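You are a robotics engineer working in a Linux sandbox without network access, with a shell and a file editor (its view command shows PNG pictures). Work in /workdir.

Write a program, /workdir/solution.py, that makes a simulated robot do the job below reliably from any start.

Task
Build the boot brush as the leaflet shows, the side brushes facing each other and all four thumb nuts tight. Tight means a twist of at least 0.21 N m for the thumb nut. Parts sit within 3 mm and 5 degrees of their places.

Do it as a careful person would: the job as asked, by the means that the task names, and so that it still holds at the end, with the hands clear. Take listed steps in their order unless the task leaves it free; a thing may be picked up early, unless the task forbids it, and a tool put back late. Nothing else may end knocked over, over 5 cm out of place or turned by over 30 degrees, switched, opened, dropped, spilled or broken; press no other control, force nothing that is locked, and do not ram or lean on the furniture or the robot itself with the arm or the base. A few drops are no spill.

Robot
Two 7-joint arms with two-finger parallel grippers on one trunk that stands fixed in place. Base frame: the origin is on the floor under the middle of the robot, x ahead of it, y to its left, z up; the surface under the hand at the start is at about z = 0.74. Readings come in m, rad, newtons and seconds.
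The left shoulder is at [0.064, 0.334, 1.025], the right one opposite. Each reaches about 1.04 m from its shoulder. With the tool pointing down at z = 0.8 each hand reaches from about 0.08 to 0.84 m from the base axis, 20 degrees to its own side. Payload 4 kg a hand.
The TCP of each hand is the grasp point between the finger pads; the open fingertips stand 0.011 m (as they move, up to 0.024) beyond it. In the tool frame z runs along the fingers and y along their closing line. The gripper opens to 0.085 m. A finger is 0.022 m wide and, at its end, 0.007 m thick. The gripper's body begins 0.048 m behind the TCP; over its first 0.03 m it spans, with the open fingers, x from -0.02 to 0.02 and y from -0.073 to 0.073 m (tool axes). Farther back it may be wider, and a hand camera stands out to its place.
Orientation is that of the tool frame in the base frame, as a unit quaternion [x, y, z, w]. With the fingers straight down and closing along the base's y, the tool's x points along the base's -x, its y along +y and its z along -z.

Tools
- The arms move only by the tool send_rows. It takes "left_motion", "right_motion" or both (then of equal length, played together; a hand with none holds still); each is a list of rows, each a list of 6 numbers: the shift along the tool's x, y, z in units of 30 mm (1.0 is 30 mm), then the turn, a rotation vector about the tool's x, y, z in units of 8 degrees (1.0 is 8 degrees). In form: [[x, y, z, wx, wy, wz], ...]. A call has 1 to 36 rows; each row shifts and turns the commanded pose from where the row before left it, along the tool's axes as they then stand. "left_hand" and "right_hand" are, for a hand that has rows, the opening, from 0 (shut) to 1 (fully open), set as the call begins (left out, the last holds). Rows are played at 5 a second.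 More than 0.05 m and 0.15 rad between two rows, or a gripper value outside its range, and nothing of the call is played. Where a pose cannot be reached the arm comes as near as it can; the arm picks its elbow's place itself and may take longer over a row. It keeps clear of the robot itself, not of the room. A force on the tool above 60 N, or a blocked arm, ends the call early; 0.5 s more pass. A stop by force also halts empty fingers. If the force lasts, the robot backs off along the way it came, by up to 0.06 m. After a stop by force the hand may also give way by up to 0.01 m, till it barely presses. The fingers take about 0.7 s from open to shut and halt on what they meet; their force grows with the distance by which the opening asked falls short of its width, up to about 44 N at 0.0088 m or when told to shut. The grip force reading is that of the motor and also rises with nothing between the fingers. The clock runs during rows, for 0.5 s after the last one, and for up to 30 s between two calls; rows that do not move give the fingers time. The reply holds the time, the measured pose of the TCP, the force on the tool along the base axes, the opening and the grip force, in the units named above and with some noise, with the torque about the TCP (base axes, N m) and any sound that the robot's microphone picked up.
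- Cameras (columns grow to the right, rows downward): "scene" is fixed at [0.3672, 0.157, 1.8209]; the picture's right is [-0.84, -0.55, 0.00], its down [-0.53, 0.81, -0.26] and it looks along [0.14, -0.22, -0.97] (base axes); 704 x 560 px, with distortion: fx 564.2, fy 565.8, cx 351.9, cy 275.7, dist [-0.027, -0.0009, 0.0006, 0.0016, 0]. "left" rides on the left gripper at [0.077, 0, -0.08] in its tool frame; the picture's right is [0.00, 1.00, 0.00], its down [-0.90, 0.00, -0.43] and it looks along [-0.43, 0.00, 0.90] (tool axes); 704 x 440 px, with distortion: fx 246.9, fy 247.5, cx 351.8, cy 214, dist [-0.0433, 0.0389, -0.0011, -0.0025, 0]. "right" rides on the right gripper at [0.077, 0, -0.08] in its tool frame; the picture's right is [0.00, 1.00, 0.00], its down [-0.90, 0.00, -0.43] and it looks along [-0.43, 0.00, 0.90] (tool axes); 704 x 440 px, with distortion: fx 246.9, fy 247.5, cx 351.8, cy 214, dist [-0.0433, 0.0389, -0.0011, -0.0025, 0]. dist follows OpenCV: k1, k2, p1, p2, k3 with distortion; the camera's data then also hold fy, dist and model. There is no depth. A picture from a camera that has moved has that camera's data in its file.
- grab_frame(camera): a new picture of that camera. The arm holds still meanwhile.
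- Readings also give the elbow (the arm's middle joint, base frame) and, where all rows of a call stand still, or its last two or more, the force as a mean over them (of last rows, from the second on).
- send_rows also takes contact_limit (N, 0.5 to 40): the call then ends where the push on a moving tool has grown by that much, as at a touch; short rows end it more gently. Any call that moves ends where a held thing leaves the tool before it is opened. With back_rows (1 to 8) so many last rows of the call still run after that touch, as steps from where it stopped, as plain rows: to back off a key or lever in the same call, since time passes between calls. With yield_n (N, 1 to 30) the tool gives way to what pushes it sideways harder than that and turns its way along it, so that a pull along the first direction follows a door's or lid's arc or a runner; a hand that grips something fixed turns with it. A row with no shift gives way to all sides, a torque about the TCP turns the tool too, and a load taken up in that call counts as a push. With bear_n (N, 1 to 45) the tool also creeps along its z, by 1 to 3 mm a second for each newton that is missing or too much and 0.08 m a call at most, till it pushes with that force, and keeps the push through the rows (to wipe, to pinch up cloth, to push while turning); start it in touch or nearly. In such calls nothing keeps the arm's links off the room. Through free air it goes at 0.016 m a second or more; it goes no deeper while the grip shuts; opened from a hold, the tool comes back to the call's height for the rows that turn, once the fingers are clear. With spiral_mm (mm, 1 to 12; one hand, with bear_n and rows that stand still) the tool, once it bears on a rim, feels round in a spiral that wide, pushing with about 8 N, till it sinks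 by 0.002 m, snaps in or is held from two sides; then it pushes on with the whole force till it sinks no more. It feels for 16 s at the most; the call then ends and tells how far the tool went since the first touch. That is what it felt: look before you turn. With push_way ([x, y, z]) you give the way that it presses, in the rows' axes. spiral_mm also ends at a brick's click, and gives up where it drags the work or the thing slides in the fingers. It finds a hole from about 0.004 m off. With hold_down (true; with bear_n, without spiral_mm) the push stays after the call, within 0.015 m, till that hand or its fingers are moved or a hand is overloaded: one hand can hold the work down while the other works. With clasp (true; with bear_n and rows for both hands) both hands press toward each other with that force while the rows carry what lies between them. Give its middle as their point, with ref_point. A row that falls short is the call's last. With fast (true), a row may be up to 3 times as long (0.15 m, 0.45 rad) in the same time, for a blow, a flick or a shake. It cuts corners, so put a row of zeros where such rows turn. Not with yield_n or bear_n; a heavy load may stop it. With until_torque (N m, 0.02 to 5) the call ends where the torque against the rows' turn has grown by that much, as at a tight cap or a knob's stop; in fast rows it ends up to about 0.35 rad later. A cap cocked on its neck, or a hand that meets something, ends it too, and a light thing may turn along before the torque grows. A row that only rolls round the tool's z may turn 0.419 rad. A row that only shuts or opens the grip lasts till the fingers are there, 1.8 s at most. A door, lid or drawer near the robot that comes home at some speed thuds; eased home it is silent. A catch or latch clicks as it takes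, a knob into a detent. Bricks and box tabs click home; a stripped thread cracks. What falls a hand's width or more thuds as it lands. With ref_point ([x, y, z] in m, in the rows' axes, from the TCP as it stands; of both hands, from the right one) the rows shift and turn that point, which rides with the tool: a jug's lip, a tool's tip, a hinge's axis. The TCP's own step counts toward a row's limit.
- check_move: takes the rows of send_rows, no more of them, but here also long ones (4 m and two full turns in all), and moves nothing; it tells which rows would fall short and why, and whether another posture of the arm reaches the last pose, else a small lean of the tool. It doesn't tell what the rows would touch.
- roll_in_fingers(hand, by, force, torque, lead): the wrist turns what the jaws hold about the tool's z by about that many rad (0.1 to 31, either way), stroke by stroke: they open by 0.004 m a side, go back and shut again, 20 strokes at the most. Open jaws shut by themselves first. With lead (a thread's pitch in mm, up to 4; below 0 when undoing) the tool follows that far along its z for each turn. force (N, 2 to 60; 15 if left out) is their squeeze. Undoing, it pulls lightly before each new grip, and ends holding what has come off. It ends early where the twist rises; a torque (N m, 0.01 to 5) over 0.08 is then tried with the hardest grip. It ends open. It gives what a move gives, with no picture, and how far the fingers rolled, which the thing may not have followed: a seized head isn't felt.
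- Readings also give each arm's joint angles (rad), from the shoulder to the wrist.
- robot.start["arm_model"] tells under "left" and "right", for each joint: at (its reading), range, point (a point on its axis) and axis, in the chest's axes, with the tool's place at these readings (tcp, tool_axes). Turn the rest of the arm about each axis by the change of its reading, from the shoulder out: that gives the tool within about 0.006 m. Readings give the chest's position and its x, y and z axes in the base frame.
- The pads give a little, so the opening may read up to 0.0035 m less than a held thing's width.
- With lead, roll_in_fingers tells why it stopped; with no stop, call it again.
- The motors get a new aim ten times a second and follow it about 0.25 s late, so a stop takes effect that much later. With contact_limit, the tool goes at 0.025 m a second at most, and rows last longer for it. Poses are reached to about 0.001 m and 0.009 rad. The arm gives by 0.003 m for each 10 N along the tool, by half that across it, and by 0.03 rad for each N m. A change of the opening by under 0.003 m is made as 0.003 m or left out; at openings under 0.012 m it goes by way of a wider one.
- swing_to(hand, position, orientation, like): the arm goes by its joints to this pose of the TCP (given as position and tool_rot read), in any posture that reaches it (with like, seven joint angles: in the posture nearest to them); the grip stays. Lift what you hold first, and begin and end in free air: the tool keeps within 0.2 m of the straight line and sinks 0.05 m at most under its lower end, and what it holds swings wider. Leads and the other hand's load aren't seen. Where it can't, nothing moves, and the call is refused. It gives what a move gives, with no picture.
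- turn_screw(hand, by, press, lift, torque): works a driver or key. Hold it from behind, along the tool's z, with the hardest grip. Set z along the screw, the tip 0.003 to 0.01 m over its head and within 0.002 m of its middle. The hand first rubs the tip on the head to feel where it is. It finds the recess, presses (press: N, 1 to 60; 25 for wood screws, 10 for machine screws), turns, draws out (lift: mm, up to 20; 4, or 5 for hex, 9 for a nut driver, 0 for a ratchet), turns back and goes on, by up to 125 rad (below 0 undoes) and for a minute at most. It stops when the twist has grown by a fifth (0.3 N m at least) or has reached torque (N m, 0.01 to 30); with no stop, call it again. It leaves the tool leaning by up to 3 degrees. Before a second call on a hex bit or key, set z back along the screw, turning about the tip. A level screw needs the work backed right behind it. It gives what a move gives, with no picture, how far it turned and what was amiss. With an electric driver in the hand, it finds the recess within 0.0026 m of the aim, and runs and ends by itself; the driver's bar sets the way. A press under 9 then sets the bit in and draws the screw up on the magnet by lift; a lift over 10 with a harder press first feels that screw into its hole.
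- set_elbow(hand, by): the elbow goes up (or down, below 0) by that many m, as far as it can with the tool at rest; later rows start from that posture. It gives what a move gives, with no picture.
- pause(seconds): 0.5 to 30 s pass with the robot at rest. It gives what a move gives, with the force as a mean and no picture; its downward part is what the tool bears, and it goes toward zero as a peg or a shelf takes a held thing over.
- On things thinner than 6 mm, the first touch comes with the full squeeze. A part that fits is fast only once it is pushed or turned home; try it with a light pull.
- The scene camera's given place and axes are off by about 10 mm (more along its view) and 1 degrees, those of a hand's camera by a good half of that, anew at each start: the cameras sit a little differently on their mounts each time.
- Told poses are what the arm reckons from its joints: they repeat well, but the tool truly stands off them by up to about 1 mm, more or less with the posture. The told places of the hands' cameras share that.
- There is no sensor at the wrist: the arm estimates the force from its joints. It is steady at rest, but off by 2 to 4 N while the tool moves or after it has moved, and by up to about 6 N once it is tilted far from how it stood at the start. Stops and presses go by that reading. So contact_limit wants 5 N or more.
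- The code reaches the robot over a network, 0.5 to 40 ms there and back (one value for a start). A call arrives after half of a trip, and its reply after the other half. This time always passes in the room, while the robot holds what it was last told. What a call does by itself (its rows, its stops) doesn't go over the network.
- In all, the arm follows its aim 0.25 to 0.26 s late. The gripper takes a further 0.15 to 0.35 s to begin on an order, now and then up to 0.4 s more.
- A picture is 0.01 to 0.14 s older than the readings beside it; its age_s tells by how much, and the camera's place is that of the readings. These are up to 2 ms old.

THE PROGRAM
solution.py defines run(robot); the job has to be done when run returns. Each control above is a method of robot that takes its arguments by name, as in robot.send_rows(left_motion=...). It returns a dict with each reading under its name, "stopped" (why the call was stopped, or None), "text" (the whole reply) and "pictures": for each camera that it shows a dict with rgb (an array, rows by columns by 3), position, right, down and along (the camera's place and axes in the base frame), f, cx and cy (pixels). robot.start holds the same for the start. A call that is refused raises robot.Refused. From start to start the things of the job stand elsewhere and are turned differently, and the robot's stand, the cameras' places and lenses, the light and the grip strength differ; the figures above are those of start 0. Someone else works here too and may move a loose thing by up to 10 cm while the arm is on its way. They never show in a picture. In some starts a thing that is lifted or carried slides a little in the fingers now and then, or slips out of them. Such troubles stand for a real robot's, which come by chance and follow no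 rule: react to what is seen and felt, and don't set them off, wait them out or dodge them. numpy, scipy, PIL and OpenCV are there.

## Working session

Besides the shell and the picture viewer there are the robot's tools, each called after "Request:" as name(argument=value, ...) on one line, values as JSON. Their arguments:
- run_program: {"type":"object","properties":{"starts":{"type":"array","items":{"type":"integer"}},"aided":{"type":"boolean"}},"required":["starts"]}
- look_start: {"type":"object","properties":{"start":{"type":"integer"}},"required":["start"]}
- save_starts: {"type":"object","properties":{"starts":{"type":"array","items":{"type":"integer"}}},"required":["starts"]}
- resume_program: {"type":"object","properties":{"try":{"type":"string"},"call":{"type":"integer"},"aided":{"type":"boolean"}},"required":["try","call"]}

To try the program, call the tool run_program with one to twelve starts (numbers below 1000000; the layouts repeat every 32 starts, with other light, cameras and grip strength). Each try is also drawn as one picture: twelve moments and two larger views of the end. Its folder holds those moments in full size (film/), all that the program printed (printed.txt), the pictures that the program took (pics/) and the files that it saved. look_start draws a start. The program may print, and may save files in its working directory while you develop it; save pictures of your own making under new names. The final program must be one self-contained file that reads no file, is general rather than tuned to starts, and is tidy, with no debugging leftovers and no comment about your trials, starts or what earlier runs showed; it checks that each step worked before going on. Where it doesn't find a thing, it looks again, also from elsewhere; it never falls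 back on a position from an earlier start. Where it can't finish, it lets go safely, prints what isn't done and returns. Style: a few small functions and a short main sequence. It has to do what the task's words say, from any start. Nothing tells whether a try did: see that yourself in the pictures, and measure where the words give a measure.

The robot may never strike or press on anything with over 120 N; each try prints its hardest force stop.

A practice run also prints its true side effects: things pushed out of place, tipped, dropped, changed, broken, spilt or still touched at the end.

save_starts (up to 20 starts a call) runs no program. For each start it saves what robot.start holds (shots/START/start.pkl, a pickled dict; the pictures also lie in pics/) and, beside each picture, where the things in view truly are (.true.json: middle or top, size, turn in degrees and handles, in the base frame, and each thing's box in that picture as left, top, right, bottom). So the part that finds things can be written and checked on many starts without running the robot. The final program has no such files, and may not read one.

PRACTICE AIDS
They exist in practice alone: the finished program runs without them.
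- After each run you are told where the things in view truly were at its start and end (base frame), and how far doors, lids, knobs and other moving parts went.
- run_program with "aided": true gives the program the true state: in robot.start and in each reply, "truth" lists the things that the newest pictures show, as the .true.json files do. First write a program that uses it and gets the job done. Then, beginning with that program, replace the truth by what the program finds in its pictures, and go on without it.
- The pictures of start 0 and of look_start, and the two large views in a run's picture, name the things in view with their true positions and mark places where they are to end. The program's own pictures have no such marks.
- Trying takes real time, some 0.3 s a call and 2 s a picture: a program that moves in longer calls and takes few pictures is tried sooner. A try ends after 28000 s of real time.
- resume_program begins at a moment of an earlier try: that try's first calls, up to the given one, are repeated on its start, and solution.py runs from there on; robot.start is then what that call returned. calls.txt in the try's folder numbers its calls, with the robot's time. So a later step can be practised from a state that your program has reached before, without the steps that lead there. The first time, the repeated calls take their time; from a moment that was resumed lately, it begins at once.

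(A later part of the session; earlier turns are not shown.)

```bash
cd /workdir; grep -v "^      " runs/036_start353/log.txt | grep -n "" | sed -n '66,260p' | grep -v "_hand': 1.0\|observe\|seen_at\|track_down\|place_base\|choose_plan\|recover\|fit_part" | cut -c1-175 | head -120
```

```text
66:  locate [v7 cpu10.1] mud bar [721.84 399.28 742.  ] h59.48 s90.00 foot 0.0 upright False true-est [ 0.46 -0.53  0.  ] yaw -121.0 tilt 90
68:== 3 mud bar
73:    #61 t449 l 5 {'left_hand': 0.729} p[747.7 383.6 880.8] w62.0 F[-0.9 -0.3 -0.3]     
74:    #62 t450 l 3 {'left_hand': 0.729} p[749.  383.9 812.2] w62.0 F[ 0.6 -1.1 -0.1]     
77:  approach [v9 cpu1.3] left mud bar at [722.08 399.19 742.  ] h59.50 s90.00 lean 90/0 off [ 0.   20.36 31.  ] w46+8 goal None cost 5.48 true-est [ 0.21 -0.45  0.  ] yaw -12
78:    #64 t452 l 2  p[749.  383.9 812.5] w62.0 F[-0.4 -0.7  0.3]     
79:    #65 t455 l 3 {'contact_limit': 10} p[748.4 382.8 762.5] w62.0 F[ 0.2 -0.1  1.2]     
80:    #66 t457 l 5 {'left_hand': 0.0} p[748.4 382.9 762.8] w46.0 F[-0.1 -0.2  1.5]     
81:  plan_meeting [v9 cpu0.4] [600.    21.92 898.08] h0.00 s45.00 giver [599.33  14.71 934.71] h0.00 s135.00 taker [648.67 -12.89 932.89] h0.00 s135.00
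82:    #67 t464 l 30  p[ 599.4   86.8 1005.7] w46.0 F[ 0.6  1.  -1.1]     
83:    #68 t468 r 17 {'right_hand': 0.235} p[ 649.3  -83.6 1003.6] w19.6 F[ 0.8 -0.1 -2.4]     
84:    #69 t469 l 7  p[599.7  13.4 933.9] w46.0 F[-1.   1.4 -1.2]     
85:    #70 t470 r 3  p[648.2 -44.2 964.4] w19.6 F[ 0.6 -1.1 -1.5]     
86:    #71 t473 r 3 {'contact_limit': 10} p[648.6 -13.2 933.2] w19.6 F[-0.3 -1.3 -0.3]     
87:    #72 t475 r 5 {'right_hand': 0.0} p[648.8 -13.6 932.7] w4.0 F[ 1.3 -2.2 -2.3]     
88:    #73 t477 l 5 {'left_hand': 0.729} p[599.8  14.1 934.7] w62.0 F[-1.5  0.5  0.7]     
89:    #74 t479 l 6  p[ 599.1   84.7 1005.2] w62.0 F[-0.7  1.1 -0.1]     
90:    #75 t480 r 6  p[ 649.1  -84.2 1004.5] w4.0 F[ 0.4 -0.7 -3.4]     
91:  resting_pose [v9 cpu0.2] [ 480. -180.  732.] h30.00 s0.00 can_stand True
92:    #76 t484 l 16  p[ 480.6  529.6 1051.6] w62.0 F[ 0.3 -0.4 -0.5]     
93:    #77 t488 r 16  p[ 520.9 -155.   811. ] w4.0 F[-0.7  0.6 -2.7]     
94:    #78 t491 r 15 {'contact_limit': 7} p[ 522.3 -155.8  780.7] w4.0 F[ 0.4  0.5 -1.6] STOP stopped in row 13 (right hand): the force on the tool change    
95:    #80 t495 r 5 {'right_hand': 0.141} p[ 521.4 -155.7  780.6] w12.0 F[-1.  -0.8 -0.5]     
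96:    #81 t496 r 7  p[ 521.5 -155.6  830.4] w12.0 F[-0.1 -0.4  0.2]     
97:    #82 t498 r 3  p[ 521.8 -155.4  881.7] w12.0 F[-0.4 -1.1 -0.2]     
101:Setback: the mud bar is not where it should be.
103:    #84 t499 r 2  p[ 521.3 -155.6  901.7] w12.0 F[ 1.  -0.9 -0.8]     
104:    #85 t503 r 15  p[ 479.  -529.1 1050.7] w12.0 F[-0.1 -0.9  0.6]     
108:    #88 t516 l 27  p[ 480.5  530.3 1051.8] w84.8 F[ 0.2 -0.6  0.7]     
113:  locate [v15 cpu8.8] mud bar [ 451.79 -132.12  742.  ] h-150.03 s90.00 foot 0.0 upright False true-est [-0.28 -0.03  0.  ] yaw -150.0 tilt 90
115:== 3 mud bar
117:    #97 t547 r 15  p[ 480.8 -530.6 1048.7] w85.2 F[ 1.  -0.1  0.1]     
121:    #100 t555 l 5 {'left_hand': 0.729} p[ 468.7 -159.5  880.6] w62.0 F[-0.2 -0.4 -0.3]     
122:    #101 t556 l 3 {'left_hand': 0.729} p[ 466.7 -158.3  812.3] w62.0 F[-0.2 -0.8  0.4]     
125:  approach [v17 cpu1.4] left mud bar at [ 451.72 -131.81  742.  ] h-150.02 s90.00 lean 90/0 off [ -0.   -20.36  31.  ] w46+8 goal None cost 5.49 true-est [-0.21 -0.33  0. 
126:    #103 t558 l 2  p[ 467.6 -158.7  812.4] w62.0 F[0.4 0.2 1.2]     
127:    #104 t561 l 3 {'contact_limit': 10} p[ 468.  -158.3  762.8] w62.0 F[-0.9  1.3  0.4]     
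128:    #105 t563 l 5 {'left_hand': 0.0} p[ 468.4 -159.3  767.8] w0.0 F[-0.3  0.   7.2]     
129:    #106 t566 l 5 {'left_hand': 0.729} p[ 468.1 -159.3  768.3] w62.0 F[ 0.4 -1.2  0. ]     
130:    #107 t567 l 3  p[ 466.7 -157.8  807.2] w62.0 F[-0.7 -1.5  1. ]     
132:Setback: the fingers missed the mud bar.
134:    #108 t568 l 3  p[ 466.7 -158.4  881.4] w62.0 F[-0.3  1.6  0.2]     
138:    #111 t582 l 27  p[ 477.8  529.  1052.7] w85.2 F[0.2 1.  0. ]     
143:  locate [v22 cpu9.3] mud bar [ 496.62 -202.31  742.  ] h34.75 s90.00 foot 0.0 upright False true-est [ 0.05 -0.16  0.  ] yaw -145.0 tilt 90
145:== 3 mud bar
150:    #122 t616 r 5 {'right_hand': 0.729} p[ 479.3 -176.6  881.6] w62.0 F[ 0.7  1.3 -0.5]     
151:    #123 t618 r 3 {'right_hand': 0.729} p[ 478.3 -177.6  812.2] w62.0 F[ 0.3 -0.9  0.8]     
154:  approach [v24 cpu1.0] right mud bar at [ 496.48 -202.57  742.  ] h34.73 s90.00 lean 90/0 off [ -0.   -20.36  31.  ] w46+8 goal None cost 5.43 true-est [0.17 0.09 0.  ] y
155:    #125 t619 r 2  p[ 479.5 -176.3  812.7] w62.0 F[ 0.7 -1.   0.8]     
156:    #126 t622 r 3 {'contact_limit': 10} p[ 478.3 -177.4  761.6] w62.0 F[ 0.1 -0.4  0.8]     
157:    #127 t624 r 5 {'right_hand': 0.0} p[ 480.8 -175.8  767.9] w0.0 F[ 1.  -0.4 -1.3] STOP stopped in row 1 (right hand): the held thing left the tool;    
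158:    #128 t626 r 5 {'right_hand': 0.729} p[ 480.8 -175.9  768.1] w62.8 F[ 0.  -0.4 -1.2]     
159:    #129 t627 r 3  p[ 478.7 -177.   812.3] w62.8 F[-0.4 -1.2 -1.6]     
161:Setback: the fingers missed the mud bar.
163:    #130 t628 r 3  p[ 478.9 -177.2  881.2] w62.8 F[ 0.8 -0.6 -0.8]     
164:    #131 t632 r 14  p[ 481.7 -530.3 1048.8] w62.8 F[-0.8 -0.1 -0.2]     
168:    #134 t644 l 27  p[ 478.6  529.8 1051.2] w85.2 F[0.6 0.  1.4]     
173:  locate [v29 cpu9.4] mud bar [ 499.78 -203.62  742.  ] h34.84 s90.00 foot 0.0 upright False true-est [-0.07  0.18  0.  ] yaw -145.0 tilt 90
175:== 3 mud bar
180:    #145 t680 r 5 {'right_hand': 0.729} p[ 481.8 -177.9  881.1] w62.4 F[1.6 0.2 0.1]     
181:    #146 t681 r 3 {'right_hand': 0.729} p[ 482.1 -178.9  812. ] w62.4 F[ 0.5 -1.7 -0.3]     
184:  approach [v31 cpu1.1] right mud bar at [ 499.66 -203.81  742.  ] h34.82 s90.00 lean 90/0 off [ -0.   -20.36  31.  ] w46+8 goal None cost 5.43 true-est [0.04 0.36 0.  ] y
185:    #148 t682 r 2  p[ 481.9 -177.6  812.5] w62.4 F[-0.2 -0.7  0.2]     
186:    #149 t685 r 3 {'contact_limit': 10} p[ 482.2 -178.8  762.1] w62.4 F[ 1.3 -1.2  0.4]     
187:    #150 t688 r 5 {'right_hand': 0.0} p[ 483.6 -179.   767.7] w0.0 F[ 0.6 -2.1  9.3]     
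188:    #151 t690 r 5 {'right_hand': 0.729} p[ 483.4 -179.1  767.4] w62.0 F[-0.7 -0.5  0.7]     
189:    #152 t691 r 3  p[ 480.7 -178.4  807.7] w62.0 F[ 0.2 -1.5  0.3]     
191:Setback: the fingers missed the mud bar.
193:    #153 t692 r 3  p[ 481.2 -177.8  881.4] w62.0 F[ 0.2  0.3 -0.7]     
194:    #154 t696 r 14  p[ 479.3 -529.7 1049.9] w62.0 F[ 0.2 -0.4  1.3]     
198:    #157 t709 l 27  p[ 480.   529.9 1051.4] w85.2 F[-0.9  0.2  0. ]     
203:  locate [v36 cpu9.3] mud bar [ 459.79 -135.64  742.  ] h-150.79 s90.00 foot 0.0 upright False true-est [ 0.08 -0.3   0.  ] yaw -151.0 tilt 90
205:== 3 mud bar
207:    #166 t740 r 15  p[ 479.4 -529.9 1050.5] w84.8 F[-0.5 -0.1 -0.2]     
211:    #169 t748 l 5 {'left_hand': 0.729} p[ 474.2 -162.6  880.8] w62.0 F[ 0.6  0.4 -0.4]     
212:    #170 t749 l 3 {'left_hand': 0.729} p[ 475.4 -161.8  811.7] w62.0 F[0.3 0.4 1.7]     
215:  approach [v38 cpu1.5] left mud bar at [ 459.76 -135.31  742.  ] h-150.65 s90.00 lean 90/0 off [ -0.   -20.36  31.  ] w46+8 goal None cost 5.49 true-est [ 0.04 -0.67  0. 
216:    #172 t751 l 2  p[ 474.8 -162.7  813.2] w62.0 F[ 0.8 -0.2  1.3]     
217:    #173 t753 l 3 {'contact_limit': 10} p[ 475.4 -162.4  762. ] w62.0 F[-1.3  0.6  1.7]     
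218:    #174 t755 l 5 {'left_hand': 0.0} p[ 475.4 -162.4  762.2] w46.0 F[-0.5 -0.9  2.7]     
219:  plan_meeting [v38 cpu0.4] [600.    21.92 898.08] h180.00 s45.00 giver [600.35  14.28 934.28] h-0.00 s135.00 taker [551.33 -12.89 932.89] h0.00 s135.00
220:    #175 t757 l 27  p[ 478.1 -154.9  884.3] w12.8 F[-2.1 -1.3  0.1] STOP stopped in row 6 (left hand): the held thing left the tool;     
222:Setback: the mud bar slipped out of the fingers.
224:    #177 t760 l 2  p[ 478.  -154.1  904.2] w0.0 F[-0.1  0.6  0.3]     
228:    #180 t774 l 27  p[ 478.6  530.5 1048.9] w85.2 F[0.  0.4 0.5]     
233:  locate [v43 cpu9.5] mud bar [ 458.76 -130.84  742.  ] h27.27 s90.00 foot 0.0 upright False true-est [0.04 0.39 0.  ] yaw -153.0 tilt 90
235:== 3 mud bar
237:    #189 t805 r 14  p[ 481.1 -530.3 1049.6] w84.8 F[ 0.5 -0.3 -0.6]     
241:    #192 t813 l 5 {'left_hand': 0.729} p[ 470.9 -158.1  879.7] w62.4 F[-0.3 -1.1  1.2]     
242:    #193 t814 l 3 {'left_hand': 0.729} p[ 472.7 -157.5  812.3] w62.4 F[-0.9  1.2  0.6]     
245:  approach [v45 cpu1.6] left mud bar at [ 458.67 -130.32  742.  ] h27.34 s90.00 lean 90/0 off [ 0.   20.36 31.  ] w46+8 goal None cost 5.48 true-est [ 0.09 -0.14  0.  ] ya
246:    #195 t816 l 2  p[ 473.5 -158.   812.8] w62.4 F[-1.3  1.5  0.6]     
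247:    #196 t818 l 3 {'contact_limit': 10} p[ 472.5 -157.8  761.9] w62.4 F[-0.3  0.2  2.1]     
248:    #197 t820 l 5 {'left_hand': 0.0} p[ 472.4 -158.3  762.3] w46.0 F[1.  0.9 2.7]     
249:  plan_meeting [v45 cpu0.4] [600.    21.92 898.08] h0.00 s45.00 giver [599.34  14.36 934.36] h0.00 s135.00 taker [648.67 -12.89 932.89] h0.00 s135.00
250:    #198 t827 l 27  p[ 600.5   85.9 1004.8] w46.0 F[ 0.   1.5 -1.1]     
251:    #199 t831 r 17 {'right_hand': 0.235} p[ 647.   -82.8 1001.6] w19.6 F[-1.  -0.4 -1.9]     
252:    #200 t833 l 7  p[598.9  14.1 934. ] w46.0 F[ 0.8  1.3 -0.3]     
253:    #201 t834 r 3  p[648.8 -44.7 965.1] w19.6 F[-0.3 -1.1 -1.8]     
254:    #202 t837 r 3 {'contact_limit': 10} p[648.5 -12.6 933.1] w19.6 F[ 1.1  0.7 -1. ]     
255:    #203 t839 r 5 {'right_hand': 0.0} p[648.7 -13.  932.4] w4.0 F[ 0.   0.  -0.5]     
256:    #204 t841 l 5 {'left_hand': 0.729} p[598.8  14.3 934.5] w62.4 F[0.2 1.5 2.2]     
257:    #205 t843 l 7  p[ 598.8   84.6 1005.1] w62.4 F[ 0.4 -0.4  0.8]     
258:    #206 t845 r 6  p[ 648.1  -84.1 1003.3] w4.0 F[-0.5 -1.2 -5. ]     
259:  resting_pose [v45 cpu0.2] [ 480. -180.  732.] h30.00 s0.00 can_stand True
260:    #207 t849 l 16  p[ 479.7  530.2 1049.9] w62.4 F[ 0.2 -0.6 -0.3]     
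```

Request:
resume_program(try="runs/031_start346", call=334, aided=true)

```text
start 346: the program ran to its end; ended at 914 s after 52 calls; force stops 0; side effects: none; picture: runs/037_start346/film.png
truly, at the start (base frame, m): boot brush base middle [0.577, -0.032, 0.79], turned -8.0 degrees; sole brush middle [0.554, 0.305, 0.759], turned -114.0 degrees; sole brush middle [0.419, 0.239, 0.759], turned -121.0 degrees; sole brush middle [0.586, 0.168, 0.759], turned -50.0 degrees; mud bar middle [0.713, 0.221, 0.771], turned -118.0 degrees; side brush middle [0.544, 0.424, 0.76], turned 99.0 degrees; side brush middle [0.563, -0.24, 0.76], turned -95.0 degrees; post spacer middle [0.605, -0.311, 0.757], turned -136.0 degrees; post spacer middle [0.416, -0.421, 0.757], turned -142.0 degrees; post spacer middle [0.78, -0.244, 0.757], turned -68.0 degrees; post spacer middle [0.397, -0.218, 0.757], turned 67.0 degrees; thumb nut middle [0.621, -0.449, 0.748], turned 136.0 degrees; thumb nut middle [0.491, -0.344, 0.748], turned 9.0 degrees; thumb nut middle [0.473, -0.419, 0.748], turned 87.0 degrees; thumb nut middle [0.58, -0.381, 0.748], turned -8.0 degrees; bar block middle [0.713, 0.221, 0.753], turned -28.0 degrees
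truly, at the end (base frame, m): boot brush base middle [0.577, -0.032, 0.79], turned -8.0 degrees; sole brush middle [0.589, 0.047, 0.773], turned 172.0 degrees; sole brush middle [0.58, -0.014, 0.773], turned 172.0 degrees; sole brush middle [0.572, -0.076, 0.773], turned -8.0 degrees; mud bar middle [0.564, -0.126, 0.777], turned 172.0 degrees; side brush middle [0.494, -0.009, 0.809], turned -8.0 degrees; side brush middle [0.663, -0.032, 0.809], turned 172.0 degrees; post spacer middle [0.488, 0.053, 0.771], turned -143.0 degrees; post spacer middle [0.669, -0.094, 0.772], turned -117.0 degrees; post spacer middle [0.686, 0.025, 0.771], turned -31.0 degrees; post spacer middle [0.471, -0.066, 0.771], turned 90.0 degrees; thumb nut middle [0.621, -0.449, 0.748], turned 136.0 degrees; thumb nut middle [0.491, -0.344, 0.748], turned 9.0 degrees; thumb nut middle [0.493, -0.099, 0.787], turned 149.0 degrees; thumb nut middle [0.58, -0.381, 0.748], turned -8.0 degrees
```

```bash
cd /workdir; grep -v "^      " runs/037_start346/log.txt | grep -v "(fitted)\|_hand': 1.0" | cut -c1-170 | head -40; grep -c "missed the mud" runs/03[01]*/log.txt | grep -v ":0"; grep -h -A4 "approach.*mud bar.*w46" runs/03[01]*/log.txt | grep "_hand': 0.0" | cut -c1-100
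```

```text
  survey [v-1 cpu0.0] 
  draw_base_near [v-1 cpu0.1] [579.79 -12.97 740.  ] h82.20 s0.00
== 10 thumb nut
  choose_plan [v-1 cpu5.7] None
  plan_slide [v-1 cpu0.7] right [ 525.61 -110.87  838.13] h-90.00 s125.00 lean [55. -0.  0.] steps 11/9 to [ 420.94 -189.09  838.13]
    #1 t756 r 16 {'right_hand': 0.0} p[ 523.8 -110.9  852.8] w0.0 F[ 1.3 -2.3  0.2]     
    #2 t759 r 16 {'contact_limit': 7} p[ 525.6 -110.8  808.7] w0.0 F[ 2.3 -1.8 -0.2]     
    #3 t762 r 9 {'contact_limit': 20} p[ 515.2 -114.8  810.9] w0.0 F[ 0.7 -2.4  1.1] STOP stopped in row 9 (right hand): the force on the tool changed    
    #4 t763 r 4  p[ 514.7 -115.1  893.4] w0.0 F[ 2.  -3.1 -1.4]     
  track_down thumb nut [ 498.85 -105.83  790.83] h73.96 s113.18 at [500.94 -98.54 787.58]
  locate [v3 cpu2.9] thumb nut [ 491.06 -104.72  790.12] h73.51 s116.28 foot 29.8 upright False true-est [-0.16 -1.37  0.53] yaw 149.0 tilt 116
  track_down [v3 cpu4.2] True fitted 10->10
== 10 thumb nut
  choose_plan [v3 cpu5.4] None
  plan_slide SETBACK no hand can get at the thumb nut
  fit_part SETBACK no hand can get at the thumb nut
Setback: no hand can get at the thumb nut.
== recover
    #14 t796 r 2  p[ 502.6 -128.4  917.3] w85.2 F[-0.3  0.3 -0.7]     
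  place_base [v4 cpu0.7] True edges 0.76 [ 0.19 -0.09  0.  ] [ 0.    0.   -0.05]
== 10 thumb nut
  choose_plan [v4 cpu5.0] None
  plan_slide SETBACK no hand can get at the thumb nut
  fit_part SETBACK no hand can get at the thumb nut
Setback: no hand can get at the thumb nut.
== recover
    #18 t812 r 2  p[546.8 -27.8 959.6] w85.2 F[ 2.1 -0.5  0.1]     
  place_base [v5 cpu0.8] True edges 0.78 [0.  0.3 0. ] [0. 0. 0.]
== 10 thumb nut
  choose_plan [v5 cpu4.9] None
  plan_slide SETBACK no hand can get at the thumb nut
  fit_part SETBACK no hand can get at the thumb nut
Setback: no hand can get at the thumb nut.
== recover
    #21 t821 r 2  p[547.8 -27.3 960. ] w85.2 F[ 1.7 -1.  -0.6]     
  place_base [v6 cpu0.7] True edges 0.76 [-0.24 -0.07  0.  ] [0.   0.   0.04]
== 10 thumb nut
  choose_plan [v6 cpu4.5] None
  plan_slide SETBACK no hand can get at the thumb nut
  fit_part SETBACK no hand can get at the thumb nut
    #126 t290 l 5 {'left_hand': 0.0} p[724.  285.5 764.8] w46.0 F[ 1.9  1.  -0.6]     
```

```bash
cd /workdir; ls; ls dev/src; wc -l dev/src/*.py; cat dev/build.sh; ls runs | tail -5
```

```text
dev
pics
runs
shots
solution.py
start0
10_geometry.py
20_shapes.py
25_maps.py
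30_vision.py
35_strays.py
40_arm.py
50_plan.py
60_bench.py
70_job.py
   90 dev/src/10_geometry.py
  232 dev/src/20_shapes.py
   39 dev/src/25_maps.py
  372 dev/src/30_vision.py
  154 dev/src/35_strays.py
  195 dev/src/40_arm.py
  210 dev/src/50_plan.py
  209 dev/src/60_bench.py
  440 dev/src/70_job.py
 1941 total
#!/bin/bash
# usage: build.sh [extra files appended]
cd /workdir; cat dev/src/[0-9]*.py > dev/sol.py; cat dev/sol.py "$@" > solution.py; python3 -c "import ast;ast.parse(open('solution.py').read())"
033_start353
034_start346
035_start346
036_start353
037_start346
```

```bash
cd /workdir; cat dev/src/70_job.py
```

```text
# ---------------------------------------------------------------- bringing the base within reach

PIN_OPENING = 24 * MM
OVERSHOOT = 4 * MM


def seats_in_reach(hands, base):
    """Whether a hand that points straight down gets to every seat that needs it so."""
    for kind, seat in SEATS:
        grips, costs = upright_grips(kind)
        tools = kind.alike(pose((4 * MM, 0, 0)) @ base @ seat)[None] @ grips[costs == 0][:, None]
        if kind in (SOLE, BAR, NUT) and not any((hand.reaches(tools) & hand.reaches(raised(tools, (kind.entry + 11) * MM))).any()
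                                                for hand in hands):
            return False
    return True


def shift_for_base(bench):
    """A small shift that brings all seats within reach, over table that is as free as can be."""
    taken = widened(heights_of(bench.loose), 6 * MM) > TABLE + MM
    plate = apply(bench.base.pose, BASE.solids[0].corners)

    def cost(shift):
        swept = np.zeros(GRID, np.uint8)
        swept[cells(np.r_[plate, plate + shift + OVERSHOOT * unit(shift)])] = 1
        return norm(shift) + MM * (taken & (outline_of(swept) > 0)).sum()

    shifts = np.array(list(product(np.arange(-0.15, 0, 0.005), np.arange(-0.1, 0.101, 0.01), [0])))
    for shift in sorted(shifts, key=cost):
        if seats_in_reach(bench.hands, pose(shift) @ bench.base.pose):
            return shift + OVERSHOOT * unit(shift)
    raise Setback("the base cannot be brought within reach")


def pin_grip(bench, shift):
    """A hand and its pose round a pin that leads the base's middle along the shift, with the fingers closing that way."""
    base, room = bench.base, Room(bench.heights())
    pins = apply(base.pose, [(x * MM, y * MM, (PLATE + 3) * MM + fingertip(6 * MM)) for x, y in PINS])
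    leads = unit((pins - base.middle)[:, :2]) @ unit(shift[:2])
    tools = np.array([tool_at(pin, np.arctan2(shift[1], shift[0]) + turn) for pin in pins for turn in (np.pi / 2, -np.pi / 2)])
    costs = room.tightness(tools, hand_points(PIN_OPENING)) - 3 * np.repeat(leads, 2)
    costs = np.array([np.where(hand.reaches(tools) & hand.reaches(pose(shift) @ tools), costs + hand.strain(tools), np.inf)
                      for hand in bench.hands])
    if costs.min() == np.inf:
        raise Setback("no pin of the base is within reach")
    side, best = np.unravel_index(costs.argmin(), costs.shape)
    return bench.hands[side], tools[best]


def pull(hand, shift):
    """Slides what the hand grips along the table. The arm gives under the load, so it is led on till it is there, then eased."""
    goal, led, step = hand.pose[:3, 3] + shift, hand.pose[:3, 3], 5 * MM * unit(shift)
    while (goal - hand.pose[:3, 3]) @ step > 0 and norm(led - hand.pose[:3, 3]) < 40 * MM:
        hand.move(pose(step) @ hand.pose, stride=3 * MM)
        led = led + step
    hand.move(pose(hand.pose[:3, 3] - led) @ hand.pose, stride=6 * MM)


def draw_base_near(bench):
    """Slides the base nearer by one of its pins if a seat is out of reach. Tells whether all are within reach now."""
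    before = bench.base.pose
    if seats_in_reach(bench.hands, before):
        return True
    shift = shift_for_base(bench)
    hand, tool = pin_grip(bench, shift)
    bench.call(hand)
    hand.travel(hand.aloft(tool), PIN_OPENING)
    if not bench.place_base(hand.look()) or not is_near(before, bench.base.pose, 5 * MM, 3 * DEG):
        raise Setback("the base is not where it was")
    if hand.move(tool, contact_limit=10):
        raise Setback("the fingers did not get down round the base's pin")
    hand.grip(0)
    pull(hand, shift)
    bench.base.pose = pose((*(hand.pose - tool)[:2, 3], 0)) @ bench.base.pose
    hand.grip(PIN_OPENING)
    hand.rise()
    bench.seek_base()
    return False


# ---------------------------------------------------------------- taking parts and putting them down

def seen_at(view, part, spread, others):
    """The part's pose as the picture shows it, or None if it is not about where it should be."""
    frame, edges = fit_edges([view], part.kind, part.pose, spread, pose(part.middle), others)
    if edges > 0.45:
        return frame if part.kind.coincides(frame, part.pose, 4 * MM, 6 * DEG) else None
    colour = likeness(view, view.without(others), part.kind, part.pose)[0]
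    return part.pose if part.kind is SOLE and colour > 0.55 else None       # from straight above, its bristles hide its edges


def confirm(bench, view, part):
    """Makes sure that a loose part is where it is thought to be."""
    bench.observe(view)
    if part in bench.loose:
        frame = seen_at(view, part, ON_TABLE / 5, bench.things(but=part))
        if frame is None:
            bench.strays.append(bench.lift_out(part))
        else:
            part.pose = frame
    if part not in bench.loose:
        raise Setback(f"the {part.kind.name} is not where it should be")


def choose_plan(bench, kind, seat):
    """The best plan for the next move, if any: to right a fallen part, to fit a part, or to stand it where it is handier."""
    def best(parts, goal=None):
        rooms = [Room(bench.heights(but=part)) for part in parts]
        return cheapest(plan_for(hand, part, room, goal) for part, room in zip(parts, rooms) for hand in bench.hands)

    fallen = [thing for thing in bench.loose if not thing.upright]
    parts = [thing for thing in bench.loose if thing.kind.name == kind.name and thing.upright]
    return best(fallen) or best(parts, bench.base.pose @ seat) or best([] if fallen else parts)


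def slide_clear(bench, kind):
    """Presses the shut fingers on a part that no hand can take, and slides it to where it is nearer or has more room."""
    part = min((thing for thing in bench.loose if thing.kind is kind or not thing.upright), key=lambda thing: thing.upright, default=None)
    if not part:
        raise Setback(f"no {kind.name} is found that a hand can take")
    hand, tools = plan_slide(bench.hands, part, Room(bench.heights(but=part)), bench.way_out(part))
    bench.call(hand)
    hand.travel(raised(tools[0], 15 * MM), 0)
    bench.strays.append(bench.lift_out(part))
    for tool, following in zip(tools[::2], [*tools[2::2], tools[-1]]):
        hand.move(raised(tool, part.middle[2] - part.top - 15 * MM), stride=3 * MM, contact_limit=7)
        depth = hand.pose[2, 3] - tool[2, 3] - 5 * MM
        if hand.move(raised(tool, depth), raised(following, depth), stride=5 * MM, contact_limit=20):
            break
    hand.rise()
    bench.search()


def approach(bench, plan):
    """Brings the open hand over the part till a picture shows it right below. Gives the plan for that place."""
    hand, part = plan.hand, plan.part
    bench.call(hand)
    hover, opening = hand.aloft(plan.hover), FULL_OPENING
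    for _ in range(5):
        hand.travel(hover, opening)
        confirm(bench, hand.look(), part)
        plan = plan_for(hand, part, Room(bench.heights(but=part)), plan.goal)
        if not plan:
            raise Setback(f"the {part.kind.name} cannot be taken as planned")
        if is_near(hand.pose, plan.hover, 7 * MM, 20 * DEG) and opening == plan.width + 2 * plan.gap:
            return plan
        hover, opening = plan.hover, plan.width + 2 * plan.gap
        hand.grip(opening)
    raise Setback(f"the {part.kind.name} does not keep still")


def take(bench, plan):
    hand = plan.hand
    hand.move(plan.hover)
    part = bench.lift_out(plan.part)
    if not hand.move(plan.pick, contact_limit=10):
        hand.seize(part.kind, plan.grip, plan.pick, plan.width, plan.gap)
    if not hand.load:
        hand.move(plan.hover)
        bench.strays.append(part)
        raise Setback(f"the fingers missed the {part.kind.name}")


def hand_over(giver, taker, frame, grip):
    """Passes the held part to the other hand, which takes it so that it can stand it upright."""
    kind, given, taken = giver.load.kind, frame @ inv(giver.load.pose), frame @ grip
    giver.travel(given @ BACK)
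    taker.travel(taken @ BACK, kind.width + 2 * PICK_GAP)
    try:
        giver.move(given, stride=20 * MM)
        taker.move(taken @ pose((0, 0, -45 * MM)))
        if is_near(giver.pose, given, 3 * MM, 2 * DEG) and not taker.move(taken, contact_limit=10):
            taker.seize(kind, grip, giver.pose @ giver.load.pose @ grip, kind.width, PICK_GAP)
        if not taker.load:
            raise Setback(f"the other hand missed the {kind.name}")
        giver.release(PICK_GAP)
    finally:
        for hand in sorted((giver, taker), key=lambda hand: hand.load is not None):
            hand.move(hand.pose @ BACK, stride=20 * MM)


def resting_poses(bench, hand, attitude):
    """The poses at free places, with this side of it down, in which the hand can set its part down; the handiest first."""
    kind = hand.load.kind
    centred = pose((*-apply(attitude, kind.middle)[:2], 0)) @ attitude
    frames = np.array([pose((*place, 0), (0, 0, angle)) @ centred
                       for place, angle in product(bench.free_places(kind)[:80], np.arange(12) * np.pi / 6)]).reshape(-1, 4, 4)
    costs = best_tools(hand, (frames @ inv(hand.load.pose))[:, None], hand_points(hand.width + 2 * PLACE_GAP) - (0, 0, 2 * MM),
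                       Room(bench.heights()), LIFT)[1] + 0.0005 * np.arange(len(frames))
    return list(frames[costs.argsort()[:(costs < np.inf).sum()]])


def can_stand(hand):
    """Whether the hand's grip lets it stand its part upright."""
    return hand.load.pose[2, 2] < -0.5 and abs(hand.load.pose[1, 2]) < 0.1


def resting_pose(bench, hand):
    """Where the held part is best set down: upright and so that a hand can fit it from there, else as it hangs."""
    kind, room = hand.load.kind, Room(bench.heights())
    goal = bench.base.pose @ next(seat for number, (wanted, seat) in enumerate(SEATS) if wanted is kind and number not in bench.fitted)
    frames = resting_poses(bench, hand, laid_flat(kind, np.eye(4))) if can_stand(hand) else []
    for frame in frames[:120]:
        if any(plan_upright(other, Thing(kind, frame), room, goal) for other in bench.hands):
            return frame
    frames = frames or resting_poses(bench, hand, laid_flat(kind, DOWN @ hand.load.pose))
    if not frames:
        raise Setback(f"there is no room to set the {kind.name} down")
    return frames[0]


def put_down(bench, hand):
    """Sets the held part down on the table, and makes sure that it stays there."""
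    kind, frame = hand.load.kind, resting_pose(bench, hand)
    part, target = Thing(kind, tidied(kind, frame)), frame @ inv(hand.load.pose)
    bench.call(hand)
    hand.travel(raised(target, 30 * MM))
    hand.move(raised(target, -10 * MM), stride=3 * MM, contact_limit=7)
    hand.release()
    hand.move(raised(hand.pose, LIFT), stride=10 * MM)
    bench.loose.append(part)
    hand.rise()
    confirm(bench, hand.look(), part)


def regrip(bench, hand):
    """Has the other hand take the held part over if this one cannot stand it upright. Gives the hand that holds it then."""
    meeting = None if can_stand(hand) else plan_meeting(hand, bench.other(hand))
    if meeting:
        hand_over(hand, bench.other(hand), *meeting)
    return bench.other(hand) if meeting else hand


# ---------------------------------------------------------------- fitting parts

IN_HAND = np.array([1.5 * MM, 0.5 * MM, 1.5 * MM, 0.3 * DEG, 0.3 * DEG, 0.5 * DEG])
ON_SEAT = np.array([1.5 * MM] * 3 + [2 * DEG] * 3)
ON_POST = np.array([0.5 * MM, 0.5 * MM, 5 * MM, 0, 0, 0])
CLOSE_BY = np.array([(0, 0), (3, 0), (-3, 0), (0, 3), (0, -3)]) * MM
TURNS = [(0.35, 15)] * 4 + [(0.3, 60), (0.25, 60)]      # twist and squeeze; weak fingers slip short of the first twist
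PITCH = 1.25


def steadied(view, kind, frame, before):
    """The pose of a small part without a slight shift along the line of sight, which one picture cannot tell."""
    shift, ray = apply(frame, kind.middle) - apply(before, kind.middle), unit(apply(before, kind.middle) - view.camera[:3, 3])
    along = (shift @ ray) * ray
    return pose(-along) @ frame if norm(along) < 3.5 * MM and norm(shift - along) < 1.3 * MM else frame


def check_load(view):
    """Finds how the part truly sits in the fingers; it may have slid along their faces."""
    kind, before = view.hand.load.kind, view.load[0].pose
    if kind is BAR:
        frame = before @ pose((bar_slide(view, before), 0, 0))
    else:
        slides = [view.tool[:3, :3] @ (x * MM, 0, z * MM) for x, z in product(np.arange(-9, 9.1, 0.6), repeat=2)]
        frame, edges = fit_edges([view], kind, best_shift(view, kind, before, slides), IN_HAND, view.tool, reaches=(2, 1.5))
        if edges == 0:      # none of them is in sight
            return
        if edges < 0.4:
            raise Setback(f"the {kind.name} does not sit in the fingers as it should")
    view.hand.load.pose = inv(view.tool) @ (frame if kind.period else steadied(view, kind, frame, before))


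def refit_base(bench, view, number):
    """The base's pose as this picture shows it, near this seat above all."""
    parts, others = [part for other, part in bench.fitted.items() if other != number], bench.loose + view.load
    pivot = pose((bench.base.pose @ SEATS[number][1])[:3, 3])
    base, edges = fit_nearby(view, assembly(parts), bench.base.pose, CLOSE_BY, pivot, others)
    if edges < 0.5:
        raise Setback("the base is not where it was")
    bench.base.pose = levelled(base, TABLE)
    return fit_edges([view], BASE, base, BASE_FINE, pivot, carried(base, parts) + others, (2.5, 1.5))[0]


def aim(bench, hand, number, seat):
    """Fits the held part and the base to one picture. Gives the tool's pose that has the part on its seat."""
    view = hand.look()
    check_load(view)
    return refit_base(bench, view, number) @ seat @ inv(hand.load.pose)


def press_home(hand, target):
    """Lowers the held part onto its pins, posts or slots. Tells whether they took it; if not, it is drawn back."""
    kind = hand.load.kind
    above = raised(target, (kind.entry + 8) * MM)
    hand.settle(above)
    hand.move(raised(target, -10 * MM), stride=3 * MM, contact_limit=8 if kind is NUT else 16)
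    return hand.pose[2, 3] - target[2, 3] < kind.slack * MM or bool(hand.move(above, stride=3 * MM, contact_limit=10))


def insert(bench, hand, number, goal):
    """Puts the held part on its seat, trying a little to either side if it lands on top, and makes sure that it stays there."""
    kind, seat = SEATS[number]
    seat = min(kind.alike(seat), key=lambda frame: norm(turn_of(inv(bench.base.pose @ frame) @ goal)))
    hand.travel(hand.aloft(raised(bench.base.pose @ seat @ inv(hand.load.pose), (kind.entry + 28) * MM)))
    target = aim(bench, hand, number, seat)
    for aside in (0,) if kind is BAR else (0, -1.5 * MM, 1.5 * MM, -3.5 * MM, 3.5 * MM):
        hand.travel(raised(target, (kind.entry + 28) * MM))
        target = aim(bench, hand, number, seat)
        if press_home(hand, pose(aside * unit(target[:3, 0] * (1, 1, 0))) @ target):
            break
    else:
        raise Setback(f"the {kind.name} does not go home")
    part = Thing(kind, target @ hand.load.pose)
    hand.release()
    hand.rise()
    if seen_at(hand.look(), part, ON_SEAT, bench.things()) is None:
        bench.strays.append(part)
        raise Setback(f"the {kind.name} is not seen on its seat")
    bench.fitted[number] = Thing(kind, seat)


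def nut_height(bench, hand, number):
    """Looks at a nut on its post. Gives its pose as this hand sees it, and how far it has yet to go down."""
    view, nut, seat = hand.look(), bench.fitted[number], SEATS[number][1]
    base = refit_base(bench, view, number)
    others = carried(base, [part for part in bench.fitted.values() if part is not nut])
    frame, edges = max((fit_edges([view], NUT, raised(base @ seat, -share * THREAD * MM), ON_POST, others=others, reaches=(3, 1.5))
                        for share in (0, 0.5, 1)), key=lambda fit: fit[1])
    if edges < 0.45:
        bench.strays.append(Thing(NUT, base @ bench.fitted.pop(number).pose))
        raise Setback("a thumb nut is not seen on its post")
    nut.pose = raised(seat, (inv(base @ seat) @ frame)[2, 3])
    return frame[:3, 3], nut.pose[2, 3] - seat[2, 3] + THREAD * MM


def nut_grip(bench, number):
    """The nearest hand that reaches a nut on its post, and its pose round the nut."""
    nut, (grips, costs) = bench.base.pose @ bench.fitted[number].pose, upright_grips(NUT)
    for hand in sorted(bench.hands, key=lambda hand: norm(hand.pose[:3, 3] - nut[:3, 3])):
        (frame,), (cost,) = plan_seat(hand, NUT, grips[[costs.argmin()]], Room(heights_of([bench.base])), nut)
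        if cost < np.inf:
            return hand, frame @ grips[costs.argmin()]
    raise Setback("a thumb nut is out of reach")


def tighten(bench, number):
    """Turns a nut down its post till the twist has risen. Tells whether it has, with the nut down on the side brush."""
    place, (hand, tool) = (bench.base.pose @ bench.fitted[number].pose)[:3, 3], nut_grip(bench, number)
    bench.call(hand)
    hand.travel(raised(tool, 33 * MM), NUT.width + 2 * PLACE_GAP)
    tool = pose(nut_height(bench, hand, number)[0] - place) @ tool
    if hand.move(tool, contact_limit=10):
        raise Setback("the fingers did not get down round the thumb nut")
    for twist, squeeze in TURNS:
        hand.reading = hand.robot.roll_in_fingers(hand=hand.side, by=31, force=squeeze, torque=twist, lead=PITCH)
        if hand.reading["stopped"]:
            break
    risen = "twist" in (hand.reading["stopped"] or "")
    hand.move(raised(hand.pose, 36 * MM))
    return nut_height(bench, hand, number)[1] < 2.5 * MM and risen


def deliver(bench, hand, number):
    """Sets a part down to be taken afresh. The mud bar may topple there, so it goes straight to its seat if the grip allows."""
    kind, seat = SEATS[number]
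    if kind is BAR and hand.load.kind is BAR and can_stand(hand):
        (goal,), (cost,) = plan_seat(hand, BAR, inv(hand.load.pose)[None], Room(bench.heights()), bench.base.pose @ seat)
        if cost < np.inf:
            bench.call(hand)
            return insert(bench, hand, number, goal)
    put_down(bench, hand)


def fit_part(bench, number):
    """Makes the next move toward having a part fast on this seat. Tells whether it is."""
    kind, seat = SEATS[number]
    if number in bench.fitted:
        return kind is not NUT or tighten(bench, number)
    plan = choose_plan(bench, kind, seat)
    if not plan:
        return slide_clear(bench, kind)
    plan = approach(bench, plan)
    take(bench, plan)
    if plan.goal is None:
        deliver(bench, regrip(bench, plan.hand), number)
    else:
        insert(bench, plan.hand, number, plan.goal)
    return False


# ---------------------------------------------------------------- the job

TRIES = 14


def free_hands(bench):
    """Lifts the hands clear and sets down whatever they hold."""
    for hand in bench.hands:
        if hand.pose[2, 3] < 1:
            hand.rise()
        if hand.load:
            put_down(bench, hand)


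def recover(bench):
    """Frees the hands after a setback and looks for whatever is no longer accounted for."""
    free_hands(bench)
    bench.strays += [hand.lost for hand in bench.hands if hand.lost]
    for hand in bench.hands:
        hand.lost = None
    if bench.table.any():
        bench.seek_base()
        bench.search()


def persist(bench, step, *arguments):
    """Repeats a step till it tells that it is done; after a setback, things are first put in order."""
    in_order = True
    for _ in range(TRIES):
        try:
            if not in_order:
                recover(bench)
            in_order = True
            if step(bench, *arguments):
                return True
        except Exception as setback:    # a refused call or a fit that breaks down is a setback, too
            print(f"Setback: {setback}.")
            in_order = False
    return False


def withdraw(bench):
    """Lets go safely and takes both hands aside."""
    free_hands(bench)
    for hand in bench.hands:
        hand.park()
    return True


def run(robot):
    bench = Bench(robot)
    undone = list(range(len(SEATS)))
    if persist(bench, Bench.survey) and persist(bench, draw_base_near):
        while undone and persist(bench, fit_part, undone[0]):
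            undone.pop(0)
    persist(bench, withdraw)
    print(f"Not fitted or not tight: {', '.join(SEATS[number][0].name for number in undone)}." if undone else "The boot brush is built.")
```

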